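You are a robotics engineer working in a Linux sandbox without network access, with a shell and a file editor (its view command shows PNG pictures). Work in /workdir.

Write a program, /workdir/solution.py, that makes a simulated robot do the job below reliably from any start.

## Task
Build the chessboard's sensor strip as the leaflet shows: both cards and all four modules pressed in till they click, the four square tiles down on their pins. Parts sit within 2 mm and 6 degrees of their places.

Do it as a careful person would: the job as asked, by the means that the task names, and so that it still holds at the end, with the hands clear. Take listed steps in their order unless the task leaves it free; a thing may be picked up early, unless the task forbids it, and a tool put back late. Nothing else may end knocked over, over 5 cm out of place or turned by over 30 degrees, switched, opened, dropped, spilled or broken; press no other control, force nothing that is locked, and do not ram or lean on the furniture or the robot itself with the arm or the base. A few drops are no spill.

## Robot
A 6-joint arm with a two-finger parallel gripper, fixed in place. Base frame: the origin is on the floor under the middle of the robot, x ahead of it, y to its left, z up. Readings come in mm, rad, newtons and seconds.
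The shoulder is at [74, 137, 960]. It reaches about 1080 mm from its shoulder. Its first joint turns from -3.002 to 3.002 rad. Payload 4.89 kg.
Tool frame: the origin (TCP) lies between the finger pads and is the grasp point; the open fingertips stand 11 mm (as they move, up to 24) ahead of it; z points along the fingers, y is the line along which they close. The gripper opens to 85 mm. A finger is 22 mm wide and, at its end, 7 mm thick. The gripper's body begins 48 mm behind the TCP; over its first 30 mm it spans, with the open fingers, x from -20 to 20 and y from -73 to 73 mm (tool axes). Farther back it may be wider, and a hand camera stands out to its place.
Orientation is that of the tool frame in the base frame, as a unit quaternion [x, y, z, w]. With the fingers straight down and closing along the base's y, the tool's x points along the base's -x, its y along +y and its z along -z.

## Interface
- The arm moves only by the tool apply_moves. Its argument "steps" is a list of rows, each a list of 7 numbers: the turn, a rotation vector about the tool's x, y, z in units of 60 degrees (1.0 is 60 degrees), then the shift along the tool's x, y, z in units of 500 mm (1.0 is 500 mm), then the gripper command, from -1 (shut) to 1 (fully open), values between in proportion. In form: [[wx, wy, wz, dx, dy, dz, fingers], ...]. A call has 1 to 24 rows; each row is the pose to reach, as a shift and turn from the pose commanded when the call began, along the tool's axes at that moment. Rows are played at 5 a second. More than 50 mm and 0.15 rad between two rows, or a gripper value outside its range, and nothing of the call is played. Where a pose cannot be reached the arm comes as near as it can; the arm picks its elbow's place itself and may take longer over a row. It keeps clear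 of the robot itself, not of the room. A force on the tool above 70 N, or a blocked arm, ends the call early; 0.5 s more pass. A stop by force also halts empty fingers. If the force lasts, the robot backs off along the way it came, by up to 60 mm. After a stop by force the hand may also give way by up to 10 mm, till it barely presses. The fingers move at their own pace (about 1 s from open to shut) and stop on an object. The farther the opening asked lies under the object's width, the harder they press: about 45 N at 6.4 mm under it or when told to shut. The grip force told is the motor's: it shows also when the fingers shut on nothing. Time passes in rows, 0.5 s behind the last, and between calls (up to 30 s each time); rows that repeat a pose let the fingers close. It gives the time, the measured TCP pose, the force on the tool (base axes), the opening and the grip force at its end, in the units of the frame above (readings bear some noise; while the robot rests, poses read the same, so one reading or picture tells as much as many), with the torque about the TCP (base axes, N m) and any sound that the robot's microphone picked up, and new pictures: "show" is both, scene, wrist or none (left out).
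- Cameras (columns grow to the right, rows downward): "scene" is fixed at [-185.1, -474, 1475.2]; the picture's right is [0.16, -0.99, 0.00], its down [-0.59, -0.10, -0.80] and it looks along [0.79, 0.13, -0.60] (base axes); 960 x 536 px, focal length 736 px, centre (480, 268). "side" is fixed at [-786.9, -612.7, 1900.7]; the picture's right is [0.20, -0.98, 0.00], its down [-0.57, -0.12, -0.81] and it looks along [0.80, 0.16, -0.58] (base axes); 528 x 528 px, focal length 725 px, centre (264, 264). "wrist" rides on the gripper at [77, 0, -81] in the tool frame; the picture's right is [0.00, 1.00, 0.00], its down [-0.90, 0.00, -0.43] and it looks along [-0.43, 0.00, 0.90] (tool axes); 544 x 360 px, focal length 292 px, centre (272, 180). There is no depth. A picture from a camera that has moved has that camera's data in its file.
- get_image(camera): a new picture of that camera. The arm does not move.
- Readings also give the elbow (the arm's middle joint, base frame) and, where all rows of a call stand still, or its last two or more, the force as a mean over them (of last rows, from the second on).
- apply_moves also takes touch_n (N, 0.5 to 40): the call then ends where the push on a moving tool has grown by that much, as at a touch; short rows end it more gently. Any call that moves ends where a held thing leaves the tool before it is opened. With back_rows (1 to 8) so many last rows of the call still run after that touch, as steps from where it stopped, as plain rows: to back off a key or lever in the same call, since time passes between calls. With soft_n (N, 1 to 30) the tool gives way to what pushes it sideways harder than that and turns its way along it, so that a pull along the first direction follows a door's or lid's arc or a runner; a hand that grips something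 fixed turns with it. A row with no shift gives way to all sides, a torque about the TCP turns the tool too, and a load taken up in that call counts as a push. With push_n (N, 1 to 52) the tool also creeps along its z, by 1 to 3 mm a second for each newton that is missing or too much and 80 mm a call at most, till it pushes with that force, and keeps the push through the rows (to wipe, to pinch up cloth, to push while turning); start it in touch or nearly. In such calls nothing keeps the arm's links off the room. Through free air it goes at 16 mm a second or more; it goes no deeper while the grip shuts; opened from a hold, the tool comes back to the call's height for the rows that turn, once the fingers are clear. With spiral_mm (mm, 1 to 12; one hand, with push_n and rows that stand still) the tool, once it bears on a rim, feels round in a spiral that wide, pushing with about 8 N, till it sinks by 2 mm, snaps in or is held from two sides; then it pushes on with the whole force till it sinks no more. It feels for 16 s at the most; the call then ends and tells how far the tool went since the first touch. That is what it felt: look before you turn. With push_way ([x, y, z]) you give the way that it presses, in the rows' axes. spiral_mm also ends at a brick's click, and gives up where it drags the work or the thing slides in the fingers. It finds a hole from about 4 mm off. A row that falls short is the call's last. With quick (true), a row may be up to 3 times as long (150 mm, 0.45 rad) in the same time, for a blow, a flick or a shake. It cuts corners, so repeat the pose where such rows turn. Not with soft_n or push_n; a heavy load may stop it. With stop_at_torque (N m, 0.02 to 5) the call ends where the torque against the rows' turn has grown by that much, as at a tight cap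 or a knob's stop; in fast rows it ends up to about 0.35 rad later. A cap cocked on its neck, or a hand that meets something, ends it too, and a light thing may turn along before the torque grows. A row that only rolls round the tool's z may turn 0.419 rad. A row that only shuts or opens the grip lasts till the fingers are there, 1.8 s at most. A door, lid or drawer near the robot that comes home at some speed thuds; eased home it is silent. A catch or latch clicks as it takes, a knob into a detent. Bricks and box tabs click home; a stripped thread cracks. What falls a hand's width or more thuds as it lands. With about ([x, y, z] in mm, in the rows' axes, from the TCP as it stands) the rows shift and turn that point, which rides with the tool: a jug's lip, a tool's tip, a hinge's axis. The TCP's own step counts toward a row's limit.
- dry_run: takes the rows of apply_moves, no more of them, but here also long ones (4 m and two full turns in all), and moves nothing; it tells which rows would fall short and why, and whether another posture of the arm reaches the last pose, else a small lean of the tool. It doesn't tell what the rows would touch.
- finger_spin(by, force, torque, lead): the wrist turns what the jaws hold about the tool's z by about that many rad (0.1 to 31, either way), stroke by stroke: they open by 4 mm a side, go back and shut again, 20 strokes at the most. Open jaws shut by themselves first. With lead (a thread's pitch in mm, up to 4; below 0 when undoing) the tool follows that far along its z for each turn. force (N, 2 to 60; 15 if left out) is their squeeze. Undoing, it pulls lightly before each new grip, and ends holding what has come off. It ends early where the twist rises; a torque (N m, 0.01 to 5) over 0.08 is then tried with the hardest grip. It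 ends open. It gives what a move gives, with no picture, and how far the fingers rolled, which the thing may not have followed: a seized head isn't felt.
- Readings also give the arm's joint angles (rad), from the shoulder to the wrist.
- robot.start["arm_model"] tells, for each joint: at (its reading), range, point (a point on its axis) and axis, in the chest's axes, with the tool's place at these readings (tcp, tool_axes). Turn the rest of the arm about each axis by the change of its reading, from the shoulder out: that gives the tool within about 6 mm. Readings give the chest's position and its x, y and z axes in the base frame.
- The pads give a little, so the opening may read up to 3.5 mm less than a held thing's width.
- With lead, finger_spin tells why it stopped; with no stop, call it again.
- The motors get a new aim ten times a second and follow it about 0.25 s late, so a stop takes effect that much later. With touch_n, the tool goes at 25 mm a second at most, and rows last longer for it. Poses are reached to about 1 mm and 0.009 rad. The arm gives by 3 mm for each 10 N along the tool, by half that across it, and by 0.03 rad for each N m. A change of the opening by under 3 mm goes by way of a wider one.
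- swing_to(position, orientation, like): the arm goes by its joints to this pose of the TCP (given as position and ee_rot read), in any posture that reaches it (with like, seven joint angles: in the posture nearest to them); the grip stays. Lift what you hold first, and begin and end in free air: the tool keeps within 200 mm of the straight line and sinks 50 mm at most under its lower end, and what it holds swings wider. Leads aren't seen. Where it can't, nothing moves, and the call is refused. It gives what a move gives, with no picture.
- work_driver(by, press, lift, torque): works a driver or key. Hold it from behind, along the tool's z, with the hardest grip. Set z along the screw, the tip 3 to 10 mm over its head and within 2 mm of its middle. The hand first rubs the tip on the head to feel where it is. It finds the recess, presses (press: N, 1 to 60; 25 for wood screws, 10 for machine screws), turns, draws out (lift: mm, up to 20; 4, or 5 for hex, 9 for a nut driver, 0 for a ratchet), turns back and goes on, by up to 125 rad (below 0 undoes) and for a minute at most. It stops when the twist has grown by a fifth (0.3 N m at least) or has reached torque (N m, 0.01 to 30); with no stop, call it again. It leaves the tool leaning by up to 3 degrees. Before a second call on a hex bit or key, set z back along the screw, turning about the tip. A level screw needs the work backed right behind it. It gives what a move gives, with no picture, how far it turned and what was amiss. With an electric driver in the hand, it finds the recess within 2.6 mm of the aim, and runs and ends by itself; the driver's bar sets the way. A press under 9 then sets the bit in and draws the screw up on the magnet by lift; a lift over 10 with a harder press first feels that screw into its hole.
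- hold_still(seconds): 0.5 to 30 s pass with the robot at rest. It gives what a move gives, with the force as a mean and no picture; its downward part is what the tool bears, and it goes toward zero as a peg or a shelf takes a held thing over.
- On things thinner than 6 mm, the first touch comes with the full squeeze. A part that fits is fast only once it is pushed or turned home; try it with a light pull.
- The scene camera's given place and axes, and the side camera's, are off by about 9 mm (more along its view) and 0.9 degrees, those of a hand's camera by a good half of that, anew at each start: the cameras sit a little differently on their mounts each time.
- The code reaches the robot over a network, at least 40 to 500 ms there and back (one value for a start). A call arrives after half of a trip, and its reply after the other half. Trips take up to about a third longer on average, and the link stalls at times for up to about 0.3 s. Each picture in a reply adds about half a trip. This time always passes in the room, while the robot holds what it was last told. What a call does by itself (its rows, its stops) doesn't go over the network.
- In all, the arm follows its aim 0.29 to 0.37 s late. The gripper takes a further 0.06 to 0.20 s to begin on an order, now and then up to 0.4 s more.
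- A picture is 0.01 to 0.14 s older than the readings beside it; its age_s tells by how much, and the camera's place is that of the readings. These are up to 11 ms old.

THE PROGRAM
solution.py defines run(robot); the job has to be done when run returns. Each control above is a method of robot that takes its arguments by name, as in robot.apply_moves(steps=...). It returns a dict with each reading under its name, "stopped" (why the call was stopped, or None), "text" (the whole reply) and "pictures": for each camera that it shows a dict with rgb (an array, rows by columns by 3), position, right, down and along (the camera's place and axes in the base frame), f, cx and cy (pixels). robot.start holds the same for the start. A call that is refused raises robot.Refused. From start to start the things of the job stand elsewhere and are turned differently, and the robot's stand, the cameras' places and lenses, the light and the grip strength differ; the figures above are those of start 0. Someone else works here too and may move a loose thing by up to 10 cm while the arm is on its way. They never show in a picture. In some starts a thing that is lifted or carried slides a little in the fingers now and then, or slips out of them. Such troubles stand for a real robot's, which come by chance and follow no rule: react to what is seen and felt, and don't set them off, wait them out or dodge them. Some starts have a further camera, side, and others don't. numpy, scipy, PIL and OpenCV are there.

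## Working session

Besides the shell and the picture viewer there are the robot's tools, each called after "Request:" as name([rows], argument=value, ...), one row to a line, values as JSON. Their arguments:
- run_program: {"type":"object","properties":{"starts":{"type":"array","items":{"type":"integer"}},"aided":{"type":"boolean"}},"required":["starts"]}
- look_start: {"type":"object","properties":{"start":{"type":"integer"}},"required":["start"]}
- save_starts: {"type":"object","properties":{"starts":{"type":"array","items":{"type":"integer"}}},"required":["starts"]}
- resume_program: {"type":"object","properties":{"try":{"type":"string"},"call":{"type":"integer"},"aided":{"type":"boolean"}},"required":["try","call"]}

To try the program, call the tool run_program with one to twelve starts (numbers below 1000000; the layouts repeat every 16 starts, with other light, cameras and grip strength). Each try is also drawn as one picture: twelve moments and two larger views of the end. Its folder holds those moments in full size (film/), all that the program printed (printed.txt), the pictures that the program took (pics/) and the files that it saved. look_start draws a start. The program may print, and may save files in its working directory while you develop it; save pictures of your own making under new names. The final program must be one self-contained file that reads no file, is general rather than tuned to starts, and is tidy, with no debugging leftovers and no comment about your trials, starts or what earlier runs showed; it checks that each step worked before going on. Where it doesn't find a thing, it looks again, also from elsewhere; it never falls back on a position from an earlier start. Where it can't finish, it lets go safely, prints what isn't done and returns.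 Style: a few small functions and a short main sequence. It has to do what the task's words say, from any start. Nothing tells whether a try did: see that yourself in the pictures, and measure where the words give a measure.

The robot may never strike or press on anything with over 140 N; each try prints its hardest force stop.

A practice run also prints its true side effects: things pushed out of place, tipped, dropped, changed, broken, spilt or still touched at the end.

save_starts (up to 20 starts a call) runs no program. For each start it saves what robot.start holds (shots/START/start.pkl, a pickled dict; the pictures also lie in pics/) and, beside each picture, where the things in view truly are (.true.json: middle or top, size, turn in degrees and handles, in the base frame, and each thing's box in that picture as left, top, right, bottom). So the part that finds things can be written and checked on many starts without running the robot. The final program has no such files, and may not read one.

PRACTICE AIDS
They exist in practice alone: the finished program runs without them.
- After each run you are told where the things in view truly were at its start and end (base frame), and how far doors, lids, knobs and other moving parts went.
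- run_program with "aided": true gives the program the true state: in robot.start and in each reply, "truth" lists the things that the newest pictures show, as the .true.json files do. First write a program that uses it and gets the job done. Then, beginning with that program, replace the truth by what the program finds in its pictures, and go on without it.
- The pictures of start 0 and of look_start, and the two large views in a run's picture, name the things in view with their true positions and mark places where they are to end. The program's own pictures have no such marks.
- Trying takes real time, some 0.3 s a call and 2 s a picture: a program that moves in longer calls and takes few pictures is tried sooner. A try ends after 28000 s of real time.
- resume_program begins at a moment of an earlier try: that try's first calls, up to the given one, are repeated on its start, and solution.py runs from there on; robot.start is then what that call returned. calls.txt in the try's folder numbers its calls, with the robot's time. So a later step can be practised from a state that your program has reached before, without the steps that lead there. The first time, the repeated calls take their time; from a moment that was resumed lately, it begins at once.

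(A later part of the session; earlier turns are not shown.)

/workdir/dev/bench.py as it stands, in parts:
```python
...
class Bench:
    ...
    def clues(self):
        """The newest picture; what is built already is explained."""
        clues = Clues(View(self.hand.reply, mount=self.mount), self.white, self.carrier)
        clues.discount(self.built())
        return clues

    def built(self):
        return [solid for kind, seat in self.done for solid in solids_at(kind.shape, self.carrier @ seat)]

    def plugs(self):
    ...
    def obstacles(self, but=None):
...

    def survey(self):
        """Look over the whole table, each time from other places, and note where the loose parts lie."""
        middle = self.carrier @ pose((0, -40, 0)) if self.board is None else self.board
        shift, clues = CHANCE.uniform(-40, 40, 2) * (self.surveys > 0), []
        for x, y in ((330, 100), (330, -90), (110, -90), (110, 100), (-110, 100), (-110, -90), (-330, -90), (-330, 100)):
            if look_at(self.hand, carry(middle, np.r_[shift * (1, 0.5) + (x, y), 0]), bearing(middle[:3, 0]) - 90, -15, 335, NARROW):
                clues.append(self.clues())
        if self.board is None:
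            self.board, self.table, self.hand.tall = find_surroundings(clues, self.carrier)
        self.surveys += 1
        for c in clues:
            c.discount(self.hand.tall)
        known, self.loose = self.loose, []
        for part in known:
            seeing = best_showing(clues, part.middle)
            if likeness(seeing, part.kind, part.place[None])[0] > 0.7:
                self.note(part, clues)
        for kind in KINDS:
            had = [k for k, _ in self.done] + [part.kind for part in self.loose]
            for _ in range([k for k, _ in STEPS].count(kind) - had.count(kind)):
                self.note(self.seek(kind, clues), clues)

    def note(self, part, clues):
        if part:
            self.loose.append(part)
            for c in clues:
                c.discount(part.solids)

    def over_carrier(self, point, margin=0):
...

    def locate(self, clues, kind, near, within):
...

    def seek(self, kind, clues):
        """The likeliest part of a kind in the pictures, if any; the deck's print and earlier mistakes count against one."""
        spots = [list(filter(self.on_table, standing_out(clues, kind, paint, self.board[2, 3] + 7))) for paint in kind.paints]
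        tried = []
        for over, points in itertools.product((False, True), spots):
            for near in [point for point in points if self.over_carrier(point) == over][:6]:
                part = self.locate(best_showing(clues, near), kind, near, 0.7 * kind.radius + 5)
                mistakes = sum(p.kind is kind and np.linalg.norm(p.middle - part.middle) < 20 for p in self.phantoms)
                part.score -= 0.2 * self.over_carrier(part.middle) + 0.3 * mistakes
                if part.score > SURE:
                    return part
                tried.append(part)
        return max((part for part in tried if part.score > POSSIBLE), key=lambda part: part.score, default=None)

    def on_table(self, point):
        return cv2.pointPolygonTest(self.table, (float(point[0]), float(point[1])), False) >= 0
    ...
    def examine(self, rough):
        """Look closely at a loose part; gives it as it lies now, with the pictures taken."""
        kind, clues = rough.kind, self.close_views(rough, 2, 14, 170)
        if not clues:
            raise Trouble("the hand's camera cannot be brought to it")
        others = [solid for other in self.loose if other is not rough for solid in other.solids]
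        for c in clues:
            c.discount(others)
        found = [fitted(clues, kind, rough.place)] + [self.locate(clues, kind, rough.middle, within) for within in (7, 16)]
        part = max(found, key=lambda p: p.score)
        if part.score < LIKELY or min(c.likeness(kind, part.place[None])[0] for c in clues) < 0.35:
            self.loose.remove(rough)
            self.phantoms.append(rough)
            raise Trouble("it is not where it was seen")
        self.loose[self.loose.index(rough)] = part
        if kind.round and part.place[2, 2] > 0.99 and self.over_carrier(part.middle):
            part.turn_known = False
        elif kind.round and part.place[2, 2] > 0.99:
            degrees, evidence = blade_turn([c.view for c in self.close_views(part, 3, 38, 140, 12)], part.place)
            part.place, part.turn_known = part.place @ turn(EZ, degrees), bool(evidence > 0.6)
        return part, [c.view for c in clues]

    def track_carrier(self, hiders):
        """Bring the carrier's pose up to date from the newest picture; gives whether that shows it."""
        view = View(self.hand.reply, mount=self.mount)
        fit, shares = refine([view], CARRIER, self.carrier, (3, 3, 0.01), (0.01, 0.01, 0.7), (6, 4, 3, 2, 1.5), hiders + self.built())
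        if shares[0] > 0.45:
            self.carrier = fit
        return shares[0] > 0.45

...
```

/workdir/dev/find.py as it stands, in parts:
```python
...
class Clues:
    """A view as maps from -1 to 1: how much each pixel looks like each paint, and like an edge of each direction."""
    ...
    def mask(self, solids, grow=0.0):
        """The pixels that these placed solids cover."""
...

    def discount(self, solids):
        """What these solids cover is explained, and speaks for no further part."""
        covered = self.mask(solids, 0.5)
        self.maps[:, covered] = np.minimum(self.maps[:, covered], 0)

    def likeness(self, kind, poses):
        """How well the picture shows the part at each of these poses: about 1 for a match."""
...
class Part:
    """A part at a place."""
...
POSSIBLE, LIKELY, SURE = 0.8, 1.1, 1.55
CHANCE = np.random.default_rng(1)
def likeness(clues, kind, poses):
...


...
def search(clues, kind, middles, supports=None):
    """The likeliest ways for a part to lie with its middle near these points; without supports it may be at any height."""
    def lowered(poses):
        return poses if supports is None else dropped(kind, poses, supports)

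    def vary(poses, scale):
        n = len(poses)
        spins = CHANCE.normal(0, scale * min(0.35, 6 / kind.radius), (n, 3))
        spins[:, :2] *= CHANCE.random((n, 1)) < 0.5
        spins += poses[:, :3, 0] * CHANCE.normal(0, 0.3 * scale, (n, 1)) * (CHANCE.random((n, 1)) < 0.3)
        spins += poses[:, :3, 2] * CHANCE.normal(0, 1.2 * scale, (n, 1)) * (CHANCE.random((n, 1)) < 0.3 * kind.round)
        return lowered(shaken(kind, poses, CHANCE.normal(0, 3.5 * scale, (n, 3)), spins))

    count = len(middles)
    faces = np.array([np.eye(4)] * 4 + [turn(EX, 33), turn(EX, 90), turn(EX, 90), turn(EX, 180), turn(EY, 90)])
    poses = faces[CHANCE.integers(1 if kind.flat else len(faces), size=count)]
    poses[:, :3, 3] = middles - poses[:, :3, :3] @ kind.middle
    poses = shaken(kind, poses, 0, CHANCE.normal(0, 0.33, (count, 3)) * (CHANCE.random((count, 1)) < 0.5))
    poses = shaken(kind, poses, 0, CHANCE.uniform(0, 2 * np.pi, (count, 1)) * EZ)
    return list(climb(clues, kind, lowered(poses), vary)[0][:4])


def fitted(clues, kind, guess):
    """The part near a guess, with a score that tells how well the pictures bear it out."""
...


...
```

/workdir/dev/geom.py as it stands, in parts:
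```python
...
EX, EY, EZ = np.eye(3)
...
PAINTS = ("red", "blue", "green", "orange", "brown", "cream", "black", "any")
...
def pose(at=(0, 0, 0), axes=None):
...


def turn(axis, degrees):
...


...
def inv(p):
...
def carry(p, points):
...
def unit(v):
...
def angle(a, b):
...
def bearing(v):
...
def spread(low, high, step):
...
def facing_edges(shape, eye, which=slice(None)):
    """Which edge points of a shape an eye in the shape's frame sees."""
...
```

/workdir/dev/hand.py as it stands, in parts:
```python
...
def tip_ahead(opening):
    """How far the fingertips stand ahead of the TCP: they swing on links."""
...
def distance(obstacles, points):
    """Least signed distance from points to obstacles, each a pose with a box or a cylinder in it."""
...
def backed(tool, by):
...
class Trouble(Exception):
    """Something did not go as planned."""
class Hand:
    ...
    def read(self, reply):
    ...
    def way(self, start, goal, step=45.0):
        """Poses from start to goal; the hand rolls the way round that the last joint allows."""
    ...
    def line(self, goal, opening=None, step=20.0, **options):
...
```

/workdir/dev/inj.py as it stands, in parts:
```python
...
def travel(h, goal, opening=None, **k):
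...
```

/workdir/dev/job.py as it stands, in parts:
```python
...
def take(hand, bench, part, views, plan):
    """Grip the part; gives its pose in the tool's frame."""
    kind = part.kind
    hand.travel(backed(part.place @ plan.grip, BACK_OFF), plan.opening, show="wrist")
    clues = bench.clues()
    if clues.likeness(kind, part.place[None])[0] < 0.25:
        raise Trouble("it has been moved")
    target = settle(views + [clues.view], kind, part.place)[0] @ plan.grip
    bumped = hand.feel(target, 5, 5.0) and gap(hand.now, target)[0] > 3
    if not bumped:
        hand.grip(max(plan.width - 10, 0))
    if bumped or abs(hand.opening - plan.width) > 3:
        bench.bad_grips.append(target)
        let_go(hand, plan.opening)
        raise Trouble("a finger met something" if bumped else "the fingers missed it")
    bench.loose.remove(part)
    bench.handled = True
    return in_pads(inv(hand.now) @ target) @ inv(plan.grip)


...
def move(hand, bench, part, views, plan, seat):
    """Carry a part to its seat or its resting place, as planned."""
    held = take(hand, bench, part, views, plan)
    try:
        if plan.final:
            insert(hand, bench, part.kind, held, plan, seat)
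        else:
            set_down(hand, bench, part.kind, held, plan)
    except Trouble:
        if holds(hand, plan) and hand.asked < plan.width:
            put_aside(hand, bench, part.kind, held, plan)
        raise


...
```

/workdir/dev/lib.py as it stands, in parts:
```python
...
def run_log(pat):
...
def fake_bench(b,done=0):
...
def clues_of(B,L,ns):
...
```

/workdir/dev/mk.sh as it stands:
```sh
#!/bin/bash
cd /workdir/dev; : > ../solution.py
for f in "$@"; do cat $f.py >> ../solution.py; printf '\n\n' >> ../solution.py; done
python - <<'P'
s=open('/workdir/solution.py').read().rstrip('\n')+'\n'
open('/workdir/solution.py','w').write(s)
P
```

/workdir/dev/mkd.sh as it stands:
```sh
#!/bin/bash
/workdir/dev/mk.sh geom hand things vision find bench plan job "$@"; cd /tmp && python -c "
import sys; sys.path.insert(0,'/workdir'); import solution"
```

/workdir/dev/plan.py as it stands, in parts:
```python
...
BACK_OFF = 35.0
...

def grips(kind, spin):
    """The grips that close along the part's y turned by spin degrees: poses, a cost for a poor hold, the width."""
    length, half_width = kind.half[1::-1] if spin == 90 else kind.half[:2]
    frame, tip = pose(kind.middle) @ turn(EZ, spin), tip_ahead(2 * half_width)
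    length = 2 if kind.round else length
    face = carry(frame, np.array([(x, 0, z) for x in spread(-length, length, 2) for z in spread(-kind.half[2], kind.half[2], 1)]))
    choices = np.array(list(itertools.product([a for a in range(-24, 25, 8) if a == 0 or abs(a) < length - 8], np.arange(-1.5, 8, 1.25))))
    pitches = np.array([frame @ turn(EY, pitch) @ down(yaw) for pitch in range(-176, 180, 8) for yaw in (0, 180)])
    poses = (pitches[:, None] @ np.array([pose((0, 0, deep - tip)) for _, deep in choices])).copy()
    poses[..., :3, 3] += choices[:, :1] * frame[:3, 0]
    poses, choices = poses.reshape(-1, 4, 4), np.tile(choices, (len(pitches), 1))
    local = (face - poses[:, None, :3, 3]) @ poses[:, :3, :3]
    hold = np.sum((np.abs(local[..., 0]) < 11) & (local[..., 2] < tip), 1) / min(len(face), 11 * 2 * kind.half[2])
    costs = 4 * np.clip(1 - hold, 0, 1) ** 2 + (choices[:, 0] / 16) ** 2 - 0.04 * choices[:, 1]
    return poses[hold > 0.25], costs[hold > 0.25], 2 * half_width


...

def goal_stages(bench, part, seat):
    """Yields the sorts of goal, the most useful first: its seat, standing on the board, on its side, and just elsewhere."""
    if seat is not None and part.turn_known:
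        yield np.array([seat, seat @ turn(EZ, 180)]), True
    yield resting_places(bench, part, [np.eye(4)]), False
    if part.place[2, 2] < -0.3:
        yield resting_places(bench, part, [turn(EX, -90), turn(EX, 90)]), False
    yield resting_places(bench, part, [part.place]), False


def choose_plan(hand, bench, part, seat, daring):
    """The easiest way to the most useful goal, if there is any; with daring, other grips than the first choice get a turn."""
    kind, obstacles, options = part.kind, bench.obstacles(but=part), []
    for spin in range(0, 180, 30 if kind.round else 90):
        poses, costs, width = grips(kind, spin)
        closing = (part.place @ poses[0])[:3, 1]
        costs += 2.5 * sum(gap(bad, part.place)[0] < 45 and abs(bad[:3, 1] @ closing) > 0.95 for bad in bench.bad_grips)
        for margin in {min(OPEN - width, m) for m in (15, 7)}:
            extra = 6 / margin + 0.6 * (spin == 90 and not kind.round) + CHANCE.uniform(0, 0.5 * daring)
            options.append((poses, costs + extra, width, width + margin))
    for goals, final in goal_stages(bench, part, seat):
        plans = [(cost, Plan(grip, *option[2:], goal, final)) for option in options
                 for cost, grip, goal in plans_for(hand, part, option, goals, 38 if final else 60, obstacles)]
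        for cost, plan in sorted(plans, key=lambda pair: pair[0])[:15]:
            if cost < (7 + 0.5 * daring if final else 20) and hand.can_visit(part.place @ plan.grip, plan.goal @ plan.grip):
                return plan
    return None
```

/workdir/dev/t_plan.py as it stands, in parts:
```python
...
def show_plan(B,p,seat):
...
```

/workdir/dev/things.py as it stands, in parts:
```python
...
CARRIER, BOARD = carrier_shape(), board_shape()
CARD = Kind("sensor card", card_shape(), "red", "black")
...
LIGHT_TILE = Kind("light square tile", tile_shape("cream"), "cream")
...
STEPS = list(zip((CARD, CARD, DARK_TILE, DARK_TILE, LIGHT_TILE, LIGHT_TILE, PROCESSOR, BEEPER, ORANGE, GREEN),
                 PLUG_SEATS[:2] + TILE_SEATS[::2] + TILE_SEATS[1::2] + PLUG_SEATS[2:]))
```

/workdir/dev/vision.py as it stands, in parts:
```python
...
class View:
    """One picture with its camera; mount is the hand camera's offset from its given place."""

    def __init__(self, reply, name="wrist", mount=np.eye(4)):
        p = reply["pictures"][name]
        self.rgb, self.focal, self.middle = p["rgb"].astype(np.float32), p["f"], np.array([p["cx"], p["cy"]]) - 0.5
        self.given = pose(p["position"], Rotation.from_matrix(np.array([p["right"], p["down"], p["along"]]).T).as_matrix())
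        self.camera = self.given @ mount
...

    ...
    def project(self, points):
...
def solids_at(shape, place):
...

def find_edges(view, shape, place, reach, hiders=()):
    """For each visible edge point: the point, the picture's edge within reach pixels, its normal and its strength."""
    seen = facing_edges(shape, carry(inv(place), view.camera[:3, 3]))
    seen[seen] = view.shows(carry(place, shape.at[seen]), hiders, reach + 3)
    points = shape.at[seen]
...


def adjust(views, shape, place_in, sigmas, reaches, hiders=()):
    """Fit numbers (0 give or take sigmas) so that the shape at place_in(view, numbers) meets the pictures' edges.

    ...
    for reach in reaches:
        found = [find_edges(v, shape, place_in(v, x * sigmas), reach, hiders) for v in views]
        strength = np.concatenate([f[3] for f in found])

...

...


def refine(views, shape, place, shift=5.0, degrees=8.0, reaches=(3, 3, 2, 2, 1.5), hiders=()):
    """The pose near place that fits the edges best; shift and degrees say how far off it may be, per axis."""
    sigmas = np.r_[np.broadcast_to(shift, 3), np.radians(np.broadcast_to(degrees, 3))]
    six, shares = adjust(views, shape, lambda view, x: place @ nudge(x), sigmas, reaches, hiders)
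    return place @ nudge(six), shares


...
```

```bash
cd /workdir && sed -n 1,60p runs/022_start13/dbg.txt | cut -c1-260; grep -n "short" runs/022_start13/calls.txt | head
```

```text
[10 17] cal [ 0.6 -3.9  0.3  0.2  0.8 -0.2] [ 616.7 -368.   754.1] [89. 87. 87. 88.]
[26 40] survey 31.5 2 lig:2.5(-207,-164,1) lig:2.3(-23,-98,5) dar:2.4(-362,92,5) dar:2.2(-280,10,5) pro:1.8(180,179,-1) gre:1.6(-117,-138,13) ora:1.7(220,-69,13) sen:2.2(240,-187,-3) sen:1.3(347,-183,-1) bee:2.2(366,147,12)
[30 79] == examine sensor card 1.78 [ 241. -188.   -3.] tilt 31 ERR [ 0.4 -0.6  0.2 -0.1 -2.8] 34
[31 79]   plan 1.3 final w 80 85 lean 7 24 tip [0.  2.4 5.9]
[34 93]     feel False  [-0.4, 0.4, -0.2]
[35 95]   took 79.8 [-0.5  0.   0.2  0.   0.  -0. ]
[37 96]   heard thud
[38 99] INJECT drop 6 14 [  57.6 -116.4   96.2]
[38 99] TROUBLE injected drop
[41 102]   carrier True [-0.03, -0.16, -0.0]
[41 102]   refound [-0.09, 0.03, 0.05] [97.3]
[57 124] survey 65.1 2 lig:2.5(-207,-164,1) lig:2.3(-23,-98,5) dar:2.4(-362,92,5) dar:2.2(-280,10,5) pro:1.8(180,179,-1) gre:1.6(-117,-138,13) ora:1.7(220,-69,13) bee:2.2(366,147,12) sen:1.2(346,-182,-1) sen:0.9(408,276,18)
[61 163] == examine sensor card 1.62 [ 348. -183.   -4.] tilt 86 ERR [-0.2 -0.4 -0.4 -0.5 -3.5] 90
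[62 163]   plan 0.9 rest w 80 85 lean 38 48 tip [-0.  -0.7 10.7]
[63 168] TROUBLE the arm fell short
[66 173]   carrier True [-0.0, -0.02, 0.0]
[66 173]   refound [0.26, -0.1, -0.03] [97.1]
[68 176] TROUBLE the arm fell short
[71 180]   carrier True [0.0, 0.01, -0.0]
[71 180]   refound [0.12, 0.16, 0.01] [96.2]
[87 201] survey 45.7 2 lig:2.5(-207,-164,1) lig:2.3(-23,-98,5) dar:2.4(-362,92,5) dar:2.2(-280,10,5) pro:1.8(180,179,-1) gre:1.6(-117,-138,13) ora:1.7(220,-69,13) bee:2.2(366,147,12) sen:1.3(347,-182,-2) sen:0.9(409,280,13)
[91 240] TROUBLE it is not where it was seen
[94 247]   carrier True [-0.02, -0.1, 0.0]
[94 247]   refound [-0.31, -0.14, -0.0] [96.2]
[110 268] survey 26.4 2 lig:2.5(-207,-164,1) lig:2.3(-23,-98,5) dar:2.4(-362,92,5) dar:2.2(-280,10,5) pro:1.8(180,179,-1) gre:1.6(-117,-138,13) ora:1.7(220,-69,13) bee:2.2(366,147,12) sen:1.3(347,-181,11)
[114 303] == examine sensor card 1.48 [ 348. -183.   -4.] tilt 87 ERR [-0.3 -0.1  0.1 -0.9 -3.5] 90
[115 303]   plan 1.0 rest w 80 85 lean 39 48 tip [-0.  -0.7 10.7]
[116 309] TROUBLE the arm fell short
[119 313]   carrier True [0.0, 0.01, 0.0]
[119 313]   refound [0.04, 0.2, -0.01] [96.5]
[135 334] survey 32.6 2 lig:2.5(-207,-164,1) lig:2.3(-23,-98,5) dar:2.4(-362,92,5) dar:2.2(-280,10,5) pro:1.8(180,179,-1) gre:1.6(-117,-138,13) ora:1.7(220,-69,13) bee:2.2(366,147,12) sen:1.4(347,-182,-1) sen:1.0(410,302,9)
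[139 374] == examine sensor card 1.46 [ 348. -183.   -4.] tilt 91 ERR [-0.3  0.1 -0.  -0.6  0.8] 90
[140 374]   plan 1.0 rest w 80 85 lean 35 56 tip [-0.  -0.8 10.8]
[142 383]     feel False  [-0.4, 0.5, -0.1]
[143 384]   took 80.2 [ 0.2  0.  -0.2 -0.   0.   0. ]
[144 389]   in hand [0. 0. 0.] 0.0 ERR [ 0.4  0.5 -0.  -0.  -0.9] 1
[146 394]     feel True  [-1.0, -0.4, 1.4]
[152 408] == examine sensor card 2.15 [-219.  -81.   11.] tilt 0 ERR [ 0.1 -0.2 -0.3 -0.   0. ] 0
[153 408]   plan 2.1 final w 20 27 lean 0 0 tip [ 0.  -0.   4.1]
[155 419]     feel False  [0.5, 0.1, -0.9]
[156 420]   took 20.1 [ 0.6  0.   0.2  0.   0.1 -0. ]
[157 425]   in hand [0. 0. 0.] 0.0 ERR [-0.1 -0.4  0.1 -0.2  0.3] 0
[157 425]   carrier True [0.75, -0.13, -0.01]
[159 429]     feel True [ 0.   0.2  5.7 -0.2  0.1  0.3] [-0.5, 0.0, 0.3]
[160 429]   heard snap
[161 432]     press 16 [-0.9  0.4  0.4 -0.1 -0.1  0.4] [1.8, 3.7, 5.1]
[163 436]   carrier True [-0.25, 0.15, -0.04]
[163 436]   seated True [118. 122.  58.  45.] ERR [ 0.1  0.1  0.  -0.   0. ] 0
[166 442]     feel True [ 0.5  1.   0.8  0.3  0.  -0.2] [0.1, 0.9, 1.0]
[168 446]     press 20 [ 0.4  1.5  0.6  0.3  0.1 -0.2] [-2.2, 1.8, 6.7]
[169 447]   on top True sensor card 1
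[173 456] TROUBLE it is not where it was seen
[176 464]   carrier True [-0.01, -0.03, -0.01]
[176 464]   refound [-0.53, 0.24, -0.06] [89.7]
[192 485] survey 20.3 2 lig:2.5(-207,-164,1) lig:2.3(-23,-98,5) dar:2.4(-362,92,5) dar:2.2(-280,10,5) pro:1.8(180,179,-1) gre:1.6(-117,-138,13) ora:1.7(220,-69,13) bee:2.2(366,147,12)
[192 485] TROUBLE none is to be seen
[195 508]   carrier True [-0.0, 0.0, -0.01]
[195 508]   refound [0.13, -0.19, 0.05] [89.]
[211 528] survey 23.6 2 lig:2.5(-207,-164,1) lig:2.3(-23,-98,5) dar:2.4(-362,92,5) dar:2.2(-280,10,5) pro:1.8(180,179,-1) gre:1.6(-117,-138,13) ora:1.7(220,-69,13) bee:2.2(366,147,12)
[211 528] TROUBLE none is to be seen
```

```bash
cd /workdir && for x in 021_start0:38 021_start13:14 021_start2:34 022_start10:7 022_start8:171 021_start7:92; do d=${x%:*}; n=${x#*:}; echo "## $d"; sed -n "$((n-4)),$((n+8))p" runs/$d/dbg.txt | grep "examine\|STOP\|plan\|heard" | cut -c1-130; done; head -3 runs/021_start0/calls.txt; sed -n 76,78p runs/021_start0/calls.txt | cut -c1-300
```

```text
## 021_start0
[72 200] == examine dark square tile 2.35 [-64. -74.   5.] tilt 0 ERR [ 0.7 -0.2  0.2  0.2  0. ] 0
[73 200]   plan 1.6 final w 53 68 lean 0 0 tip [-0.   0.   2.8]
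[77 214]   STOP stopped in row 8: the held thing left the tool; the commanded pose is now the measured one
[98 258] == examine dark square tile 2.34 [-64. -74.   5.] tilt 0 ERR [ 0.8 -0.3  0.5  0.4  0. ] 0
[99 258]   plan 1.4 final w 53 68 lean 0 0 tip [ 0.  -0.   1.5]
## 021_start13
[39 107]   heard snap
[43 114]   STOP stopped in row 9: the held thing left the tool; the commanded pose is now the measured one
[64 176] == examine sensor card 1.89 [-146.   30.   29.] tilt 0 ERR [ 0.4 -0.2  0.9  0.5 -1. ] 1
[65 176]   plan 6.3 rest w 20 35 lean 0 0 tip [-16.    0.    6.6]
[91 248] == examine sensor card 1.94 [-146.   30.   29.] tilt 0 ERR [ 0.3 -0.3  0.9  0.4 -1. ] 1
## 021_start2
[73 170]   heard snap
[77 176]   STOP stopped in row 10: the held thing left the tool; the commanded pose is now the measured on
[98 216] == examine sensor card 2.13 [-141.  -59.   11.] tilt 0 ERR [ 0.9  0.9 -0.3  0.1  0. ] 0
[99 216]   plan 10.9 final w 80 85 lean 32 32 tip [-0.  -0.8 12.7]
## 022_start10
[30 92] == examine sensor card 1.96 [399. -42.   1.] tilt 13 ERR [-0.5  0.5  0.5  0.5 -1.3] 14
[31 92]   plan 1.3 final w 20 35 lean 20 8 tip [ 0.5 -0.   7.9]
[35 106]   STOP stopped in row 8: the held thing left the tool; the commanded pose is now the measured one
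[58 183] == examine sensor card 1.69 [419. -45.  -4.] tilt 31 ERR [-0.1  0.   0.4  0.1 -3.4] 34
[59 183]   plan 1.1 final w 80 85 lean 23 8 tip [ 0.  -0.5  7.9]
## 022_start8
[439 1030] == examine light square tile 2.43 [-100. -100.    5.] tilt 0 ERR [ 0.1 -0.8  0.1 -0.1  0. ] 0
[440 1030]   plan 4.6 final w 53 68 lean 0 0 tip [ 0.  -0.   2.8]
[444 1044]   STOP stopped in row 16: the held thing left the tool; the commanded pose is now the measured on
[467 1110] == examine light square tile 1.65 [-98.  46.  60.] tilt 33 ERR [-0.1 -1.   0.5 -0.5 -0.1] 33
[468 1110]   plan 3.7 final w 53 60 lean 25 8 tip [0.3 0.  2.8]
## 021_start7
[156 451]   STOP stopped in row 1: it sank and bears again, or is held from two sides; the commanded pose i
[159 458]   STOP stopped in row 2: the held thing left the tool; the commanded pose is now the measured one
[179 520] == examine light square tile 1.65 [14. 44. 44.] tilt 0 ERR [-0.1 -1.2  0.6 -0.2  0. ] 0
[188 548] == examine processor module 1.79 [260. 129.  11.] tilt 0 ERR [ 0.4 -1.   0.6  0.1  0. ] 0
[189 548]   plan 2.3 final w 20 35 lean 0 0 tip [ 0. -0.  4.]
1 0.4 s dry_run
2 4.1 s apply_moves
3 5.0 s dry_run
76 214.3 s apply_moves
77 216.7 s apply_moves
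78 218.5 s apply_moves
```

```bash
cd /workdir && cp -r dev /tmp/dev_bak_022
cd dev && python - <<'E'
import re
def sub(f,a,b,n=1):
    s=open(f).read(); assert s.count(a)>=1,(f,a); assert n!=1 or s.count(a)==1,(f,a,s.count(a)); open(f,'w').write(s.replace(a,b))
# --- vision: hiders live in the view
sub('vision.py','''    """One picture with its camera; mount is the hand camera's offset from its given place."""

    def __init__(self, reply, name="wrist", mount=np.eye(4)):
        p = reply["pictures"][name]
''','''    """One picture with its camera; mount is the hand camera's offset from its given place, hiders are solids in the way."""

    def __init__(self, reply, name="wrist", mount=np.eye(4), hiders=()):
        p, self.hiders = reply["pictures"][name], hiders
''')
sub('vision.py','def find_edges(view, shape, place, reach, hiders=()):','def find_edges(view, shape, place, reach):')
sub('vision.py','shape.at[seen]), hiders, reach + 3)','shape.at[seen]), view.hiders, reach + 3)')
sub('vision.py','sigmas, reaches, hiders=()):','sigmas, reaches):')
sub('vision.py','x * sigmas), reach, hiders) for','x * sigmas), reach) for')
sub('vision.py','reaches=(3, 3, 2, 2, 1.5), hiders=()):','reaches=(3, 3, 2, 2, 1.5)):')
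sub('vision.py','sigmas, reaches, hiders)\n','sigmas, reaches)\n')
# --- find
sub('find.py','''    def discount(self, solids):
        """What these solids cover is explained, and speaks for no further part."""
        covered = self.mask(solids, 0.5)
        self.maps[:, covered] = np.minimum(self.maps[:, covered], 0)
''','''    def ignore(self, solids):
        """What these solids cover speaks for no part."""
        covered = self.mask(solids, 0.5)
        self.maps[:, covered] = np.minimum(self.maps[:, covered], 0)

    def explain(self, parts):
        """The paints and edges of known parts speak for no further one; another may lie on top of them, or behind."""
        for part in parts:
            shape, covered = part.kind.shape, self.mask(part.solids, 0.5)
            if covered.any():
                lines, eye = np.zeros(covered.shape, np.uint8), carry(inv(part.place), self.view.camera[:3, 3])
                for at in self.view.project(carry(part.place, shape.at[facing_edges(shape, eye)])):
                    cv2.circle(lines, (int(round(at[0])), int(round(at[1]))), 3, 1, -1)
                for k, layer in enumerate(self.maps):
                    own = lines[covered] > 0 if k >= len(PAINTS) else k in shape.paints
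                    layer[covered] = np.where(own, 0, np.maximum(layer[covered], 0))
''')
sub('find.py','CHANCE.normal(0, 0.33, (count, 3)) * (CHANCE.random((count, 1)) < 0.5))','CHANCE.normal(0, 0.33 if supports else 0.6, (count, 3)) * (CHANCE.random((count, 1)) < 0.5))')
# --- bench
sub('bench.py','''        clues = Clues(View(self.hand.reply, mount=self.mount), self.white, self.carrier)
        clues.discount(self.built())
        return clues

    def built(self):
        return [solid for kind, seat in self.done for solid in solids_at(kind.shape, self.carrier @ seat)]
''','''        clues = Clues(View(self.hand.reply, mount=self.mount, hiders=self.roof()), self.white, self.carrier)
        clues.explain(Part(kind, self.carrier @ seat) for kind, seat in self.done)
        return clues

    def built(self):
        return [solid for kind, seat in self.done for solid in solids_at(kind.shape, self.carrier @ seat)]

    def roof(self):
        return [solid for kind, seat in self.done if kind.flat for solid in solids_at(kind.shape, self.carrier @ seat)]
''')
sub('bench.py','c.discount(self.hand.tall)','c.ignore(self.hand.tall)')
sub('bench.py','c.discount(part.solids)','c.explain([part])')
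sub('bench.py','''        others = [solid for other in self.loose if other is not rough for solid in other.solids]
        for c in clues:
            c.discount(others)
''','''        for c in clues:
            c.explain(other for other in self.loose if other is not rough)
''')
sub('bench.py','''        view = View(self.hand.reply, mount=self.mount)
        fit, shares = refine([view], CARRIER, self.carrier, (3, 3, 0.01), (0.01, 0.01, 0.7), (6, 4, 3, 2, 1.5), hiders + self.built())
''','''        view = View(self.hand.reply, mount=self.mount, hiders=hiders + self.built())
        fit, shares = refine([view], CARRIER, self.carrier, (3, 3, 0.01), (0.01, 0.01, 0.7), (6, 4, 3, 2, 1.5))
''')
sub('bench.py','''                mistakes = sum(p.kind is kind and np.linalg.norm(p.middle - part.middle) < 20 for p in self.phantoms)
                part.score -= 0.2 * self.over_carrier(part.middle) + 0.3 * mistakes
                if part.score > SURE:
                    return part
                tried.append(part)
        return max((part for part in tried if part.score > POSSIBLE), key=lambda part: part.score, default=None)
''','''                part.score -= 0.2 * self.over_carrier(part.middle)
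                tried += [part] * bool(part.score > POSSIBLE)
                part.score -= 0.3 * sum(p.kind is kind and np.linalg.norm(p.middle - part.middle) < 20 for p in self.phantoms)
                if part.score > SURE:
                    return part
        return max(tried, key=lambda part: part.score, default=None)
''')
sub('t_plan.py','c.discount(','c.ignore(')
E
cat t_seek2.py; cat > t_s8.py <<'E'
from lib import *
L,b=run_log('022_start8'); B=fake_bench(b,4)
def err(p,T):
    T=[q for q in T if q['name']==p.kind.name]; q=min(T,key=lambda q:np.linalg.norm(p.middle-q['centre']))
    return (p.middle-q['centre']).round(1),round(bearing(p.place[:3,0])),round(angle(p.place[:3,2],EZ)),q['yaw'],q['tilt']
T=[r for n,t,r in L if n==206][0]['truth']
B.refind_carrier=None
B.hand.reply=[r for n,t,r in L if n==198][0]; print(B.track_carrier([]))
for rng in (range(199,215),range(222,238),range(245,261)):
    C=clues_of(B,L,rng)
    for c in C: c.ignore(B.hand.tall)
    B.loose=[]; t=time.time()
    for _ in range(2):
        p=B.seek(LIGHT_TILE,C); B.note(p,C); print(p and (round(p.score,2),err(p,T)),round(time.time()-t,1))
    C=clues_of(B,L,(216,218))
    found=[fitted(C,LIGHT_TILE,p.place)]+[B.locate(C,LIGHT_TILE,p.middle,w) for w in (7,16)]
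    for p in found: print('   ',round(p.score,2),err(p,T),[round(float(c.likeness(LIGHT_TILE,p.place[None])[0]),2) for c in C])
E
python t_s8.py
```

```text
from lib import *
for pat in sys.argv[1:]:
    L,b=run_log(pat); B=fake_bench(b); end=int([l for l in open(sorted(glob.glob(f'/workdir/runs/{pat}/dbg.txt'))[-1]) if 'survey' in l][0][1:].split()[0]); ns=[n for n,t,r in L if n<=end][-8:]; C=clues_of(B,L,ns)
    T=[q for n,t,r in L if n in ns for q in r['truth']]
    for c in C: c.discount(B.hand.tall)
    out=[]; t0=time.process_time()
    for kind in KINDS:
        for _ in range([k for k,_ in STEPS].count(kind)):
            p=B.seek(kind,C); B.note(p,C)
            if p is None: out.append(kind.name[:3]+' NONE'); continue
            q=min((q for q in T if q['name']==kind.name),key=lambda q:np.linalg.norm(p.middle-q['centre'])); d=np.linalg.norm(p.middle-q['centre'])
            out.append('%s %.2f%s'%(kind.name[:3],p.score,' BAD%.0f'%d if d>6 else ' TILT' if abs(angle(p.place[:3,2],EZ)-q['tilt'])>15 and not kind.flat else ''))
    print(pat,' '.join(out),round(time.process_time()-t0),flush=True)
True
(np.float64(2.06), (array([-0.3, -0.8,  0.5]), 149, 0, -31.0, 0)) 1.0
(np.float64(1.21), (array([ 0.2, -0.7,  0.7]), 47, 44, 48.0, 44)) 20.7
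    1.57 (array([ 0.1, -0.8,  0.8]), 47, 44, 48.0, 44) [0.76, 0.65]
    1.24 (array([ 0.2, -0.8,  0.8]), 137, 44, 48.0, 44) [0.73, 0.6]
    1.35 (array([ 0.2, -0.8,  0.8]), -133, 44, 48.0, 44) [0.75, 0.62]
(np.float64(2.12), (array([-0.6, -1. ,  0.6]), 149, 0, -31.0, 0)) 0.9
(np.float64(1.21), (array([ 0.3, -0.7,  1. ]), 48, 44, 48.0, 44)) 22.1
    1.57 (array([ 0.1, -0.8,  0.8]), 47, 44, 48.0, 44) [0.76, 0.65]
    1.37 (array([ 0.2, -0.8,  0.8]), 47, 44, 48.0, 44) [0.76, 0.65]
    1.37 (array([ 0.1, -0.8,  0.8]), 47, 44, 48.0, 44) [0.76, 0.65]
(np.float64(2.03), (array([-0.3, -0.9,  0.6]), -31, 0, -31.0, 0)) 1.4
(np.float64(1.29), (array([ 0.3, -0.8,  0.8]), 48, 44, 48.0, 44)) 27.0
    1.57 (array([ 0.1, -0.8,  0.8]), 47, 44, 48.0, 44) [0.76, 0.65]
    1.24 (array([ 0.2, -0.8,  0.8]), 137, 44, 48.0, 44) [0.73, 0.6]
    1.24 (array([ 0.1, -0.8,  0.8]), 137, 44, 48.0, 44) [0.72, 0.6]
```

```bash
cd /workdir/dev && sed -i 's/c.discount(/c.ignore(/' t_seek2.py && python - <<'E'
def sub(f,a,b,n=1):
    s=open(f).read(); assert s.count(a)>=1,(f,a); assert n!=1 or s.count(a)==1,(f,a,s.count(a)); open(f,'w').write(s.replace(a,b))
sub('bench.py','''        part = max(found, key=lambda p: p.score)
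        if part.score < LIKELY''','''        found += [fitted(clues, kind, p.place @ turn(EZ, 90)) for p in found if kind.flat]
        part = max(found, key=lambda p: p.score)
        if part.score < LIKELY''')
sub('plan.py','''def grips(kind, spin):
    """The grips that close along the part's y turned by spin degrees: poses, a cost for a poor hold, the width."""
    length, half_width = kind.half[1::-1] if spin == 90 else kind.half[:2]
    frame, tip = pose(kind.middle) @ turn(EZ, spin), tip_ahead(2 * half_width)
    length = 2 if kind.round else length
    face = carry(frame, np.array([(x, 0, z) for x in spread(-length, length, 2) for z in spread(-kind.half[2], kind.half[2], 1)]))
''','''def waists(kind):
    """Yields the places to hold a part by: a frame whose y the fingers close along, the half sizes in it, and a cost."""
    if kind.round:
        yield from ((pose(kind.middle) @ turn(EZ, spin), (2, *kind.half[1:]), 0) for spin in range(0, 180, 30))
    else:
        yield pose(kind.middle), kind.half, 0
        yield pose(kind.middle) @ turn(EZ, 90), kind.half[[1, 0, 2]], 0.6
    if not kind.flat:
        blade = kind.shape.solids[0][1]
        yield pose(kind.crown / 2 * EZ) @ turn(EX, 90), (blade[0], kind.crown / 2, blade[1]), 1


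def grips(frame, half):
    """The grips of one waist, as poses in the part's frame, each with a cost for a poor hold."""
    length, tip = half[0], tip_ahead(2 * half[1])
    face = carry(frame, np.array([(x, 0, z) for x in spread(-length, length, 2) for z in spread(-half[2], half[2], 1)]))
''')
sub('plan.py','min(len(face), 11 * 2 * kind.half[2])','min(len(face), 11 * 2 * half[2])')
sub('plan.py','costs[hold > 0.25], 2 * half_width','costs[hold > 0.25]')
sub('plan.py','''    kind, obstacles, options = part.kind, bench.obstacles(but=part), []
    for spin in range(0, 180, 30 if kind.round else 90):
        poses, costs, width = grips(kind, spin)
        closing = (part.place @ poses[0])[:3, 1]
''','''    obstacles, options = bench.obstacles(but=part), []
    for frame, half, cost in waists(part.kind):
        (poses, costs), width, closing = grips(frame, half), 2 * half[1], (part.place @ frame)[:3, 1]
''')
sub('plan.py','extra = 6 / margin + 0.6 * (spin == 90 and not kind.round) + CHANCE','extra = cost + 6 / margin + CHANCE')
sub('plan.py','''def goal_stages(''','''def way_out(bench, part):
    """The shift that frees a part that lies partly under a tile; None if it can be lifted straight up."""
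    ways = np.array([EZ] + [unit(side * axis + 0.1 * EZ) for axis in part.place[:3, :2].T for side in (-1, 1)])
    ways = ways[ways[:, 2] > 0]
    swept = carry(part.place, part.kind.shape.spots) + ways[:, None, None] * np.arange(5, 36, 5)[:, None, None]
    rubs = np.mean(distance(bench.roof(), swept) < -2, (1, 2))
    return 35 * ways[rubs.argmin()] if rubs[0] > rubs.min() + 0.005 else None


def goal_stages(''')
sub('job.py','''    hand.travel(backed(part.place @ plan.grip, BACK_OFF), plan.opening, show="wrist")
    clues = bench.clues()
''','''    bench.bad_grips.append(part.place @ plan.grip)
    hand.travel(backed(part.place @ plan.grip, BACK_OFF), plan.opening, show="wrist")
    clues = bench.clues()
''')
sub('job.py','''        bench.bad_grips.append(target)
''','')
sub('job.py','''    bench.loose.remove(part)
    bench.handled = True
''','''    bench.bad_grips.pop()
    bench.loose.remove(part)
    bench.handled = True
''')
sub('job.py','''    """Grip the part; gives its pose in the tool's frame."""''','''    """Grip the part; gives its pose in the tool's frame. A grip that fails stays noted as a bad one."""''')
sub('job.py','''    held = take(hand, bench, part, views, plan)
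    try:
''','''    held, shift = take(hand, bench, part, views, plan), way_out(bench, part)
    try:
        if shift is not None:
            hand.line(pose(shift) @ hand.aim, step=5)
''')
E
cat > t_s8.py <<'E'
from lib import *
from t_plan import show_plan
L,b=run_log('022_start8'); B=fake_bench(b,4)
C=clues_of(B,L,(216,218)); p=B.locate(C,LIGHT_TILE,np.array([640,-355,791.]),7); B.loose=[p]
print(p.score,way_out(B,p),carry(inv(B.carrier),p.middle)); show_plan(B,p,B.carrier@STEPS[4][1])
for k in (4,5):
  for d in ((0,0,0),(1.5,0,0),(-1.5,0,0),(4,0,8),(10,0,10)): print(way_out(B,Part(LIGHT_TILE,B.carrier@STEPS[k][1]@pose(d))),end=' ')
L,b=run_log('022_start2'); B=fake_bench(b)
for ns,at in (((78,81),(242,-174,-4)),((83,86),(319,-197,-4))):
    B.loose.append(B.locate(clues_of(B,L,ns),CARD,carry(B.board,np.array(at)),7))
print()
for p in B.loose: show_plan(B,p,B.carrier@STEPS[0][1]); print(way_out(B,p))
E
python t_s8.py; (python t_seek2.py 021_start0 021_start13 021_start2 021_start3 021_start4 021_start7 017_start11 017_start12 > /tmp/o1 2>&1 & python t_seek2.py 022_start1 022_start10 022_start8 022_start9 017_start14 017_start15 017_start5 017_start6 >/tmp/o2 2>&1; wait); cat /tmp/o1 /tmp/o2
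```

```text
1.3579015992647359 [15.93 17.31 25.92] [-76.04   7.18  37.55]
light square tile [-76.  53.  38.] tilt 44 final w 53 68 lean 36 8 [-15.7   0.    2.8] 3.5
None None None None None None None None None None 
021_start0 lig 2.21 lig 2.30 dar 1.82 dar 2.19 pro 1.64 gre 1.57 ora 1.70 sen 1.84 sen 2.15 bee 1.66 21
021_start13 lig 2.39 lig 2.34 dar 2.37 dar 2.16 pro 1.87 gre 1.62 ora 1.60 sen 2.19 sen 1.33 bee 2.21 39
021_start2 lig 2.08 lig 2.21 dar 2.17 dar 1.97 pro 1.57 gre 1.69 ora 1.54 TILT sen 2.04 sen 1.94 bee 1.69 18
021_start3 lig 2.08 lig 2.11 dar 2.12 dar 2.18 pro 1.96 gre 1.51 ora 1.84 sen 2.24 sen 2.21 bee 1.81 42
021_start4 lig 2.35 lig 2.08 dar 2.23 dar 2.06 pro 1.86 gre 1.58 ora 1.70 sen 2.01 sen 2.25 bee 1.91 23
021_start7 lig 2.04 lig 2.26 dar 2.23 dar 2.18 pro 1.87 gre 1.56 ora 1.65 sen 2.22 sen 1.89 bee 1.77 22
017_start11 lig 2.43 lig 2.04 dar 2.15 dar 2.16 pro 1.65 gre 1.60 ora 1.56 sen 1.91 sen 2.14 bee 1.85 23
017_start12 lig 1.94 lig 2.21 dar 1.97 dar 1.99 pro 1.84 gre 1.48 ora 1.71 sen 2.18 sen 2.01 bee 1.62 44
022_start1 lig 2.23 lig 2.25 dar 2.29 dar 2.08 pro 1.63 gre 1.35 ora 1.45 TILT sen 1.97 sen 1.75 bee 1.95 38
022_start10 lig 2.26 lig 2.08 dar 1.82 dar 1.97 pro 1.85 gre 1.20 ora 1.62 sen 2.04 sen 1.53 bee 1.62 58
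022_start8 lig 2.15 lig 2.29 dar 2.32 dar 2.29 pro 2.09 gre 1.49 ora 1.81 sen 2.05 sen 2.08 bee 1.84 40
022_start9 lig 2.27 lig 2.36 dar 2.14 dar 2.30 pro 1.84 gre 1.59 ora 1.57 sen 2.22 sen 2.24 bee 1.61 20
017_start14 lig 2.21 lig 2.21 dar 1.90 dar 1.94 pro 1.62 gre 1.47 ora 1.64 sen 2.16 sen 1.72 bee 1.70 39
017_start15 lig 2.35 lig 2.41 dar 2.28 dar 2.19 pro 1.91 gre 1.62 TILT ora 1.62 sen 2.24 sen 2.19 bee 2.01 18
017_start5 lig 2.24 lig 2.36 dar 2.01 dar 2.33 pro 1.88 gre 1.61 ora 1.73 sen 2.19 sen 2.00 bee 1.57 28
017_start6 lig 2.30 lig 2.32 dar 2.18 dar 1.98 pro 1.57 gre 1.60 ora 1.69 sen 2.03 sen 2.03 bee 2.03 21Traceback (most recent call last):
  File "/workdir/dev/t_s8.py", line 12, in <module>
    for p in B.loose: show_plan(B,p,B.carrier@STEPS[0][1]); print(way_out(B,p))
                      ~~~~~~~~~^^^^^^^^^^^^^^^^^^^^^^^^^^^
  File "/workdir/dev/t_plan.py", line 12, in show_plan
    r=choose_plan(B.hand,B,p,seat,0); print(p.kind.name,carry(inv(B.board),p.middle).round(),'tilt',round(angle(p.place[:3,2],EZ)),'final' if r.final else 'rest %d'%angle(r.goal[:3,2],EZ),'w',round(r.width),round(r.opening),'lean',round(lean(p.place@r.grip)),round(lean(r.goal@r.grip)),carry(r.grip,tip_ahead(r.width)*EZ).round(1),round(time.time()-t,1))
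                                                                                                                                              ^^^^^^^
AttributeError: 'NoneType' object has no attribute 'final'
```

```bash
cd /workdir/dev && python - <<'E'
s=open('t_plan.py').read()
s=s.replace("r=choose_plan(B.hand,B,p,seat,0); print","r=choose_plan(B.hand,B,p,seat,0)\n        if r is None: raise Trouble()\n        print")
open('t_plan.py','w').write(s)
E
python t_s8.py; cat ../runs/021_start2/dbg.txt | grep -A1 "examine sensor" | cut -c1-130
```

```text
1.3579015992647359 [15.93 17.31 25.92] [-76.04   7.18  37.55]
light square tile [-76.  53.  38.] tilt 44 final w 53 68 lean 36 8 [-15.7   0.    2.8] 3.3
None None None None None None None None None None 
sensor card [ 242. -175.   -4.] tilt 30 NONE 1.9
None
sensor card [ 319. -197.   -4.] tilt 89 rest 89 w 17 32 lean 4 4 [ 0.4 -6.   8.6] 1.6
None
[32 76] == examine sensor card 1.5 [ 248. -175.   -3.] tilt 31 ERR [ 0.7  0.2  0.1  0.6 -3.2] 34
[32 76]   plan NONE 1.7
[38 102] == examine sensor card 1.63 [ 329. -179.   -1.] tilt 21 ERR [ 0.5  0.5  0.3  0.8 -3.2] 24
[39 102]   dry would fall short: row 6, 7, 8, 9, 10, 11, 12, 13, 14, 15, 16, 17 (row 6: the arm would meet the robot's body; short
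--
[65 150] == examine sensor card 1.71 [ 247. -175.   -4.] tilt 31 ERR [ 1.   1.2 -0.6  0.5 -3.1] 34
[66 150]   plan 0.7 final w 80 85 lean 1 32 tip [-0.  -3.2  6.3]
--
[98 216] == examine sensor card 2.13 [-141.  -59.   11.] tilt 0 ERR [ 0.9  0.9 -0.3  0.1  0. ] 0
[99 216]   plan 10.9 final w 80 85 lean 32 32 tip [-0.  -0.8 12.7]
--
[155 363] == examine sensor card 1.61 [-148.   28.   30.] tilt 8 ERR [ 0.5 -0.1  0.7  0.1  1.6] 6
[156 363]   plan 2.6 final w 20 35 lean 8 0 tip [ 0.  -0.   4.1]
--
[177 419] == examine sensor card 1.99 [  -2. -120.   11.] tilt 0 ERR [ 0.5  0.5 -0.3  0.   0. ] 0
[178 419]   plan 2.8 final w 20 35 lean 8 8 tip [ 1.  -0.   4.2]
```

```bash
cd /workdir && dev/mkd.sh dbg
```

```text
(no output)
```

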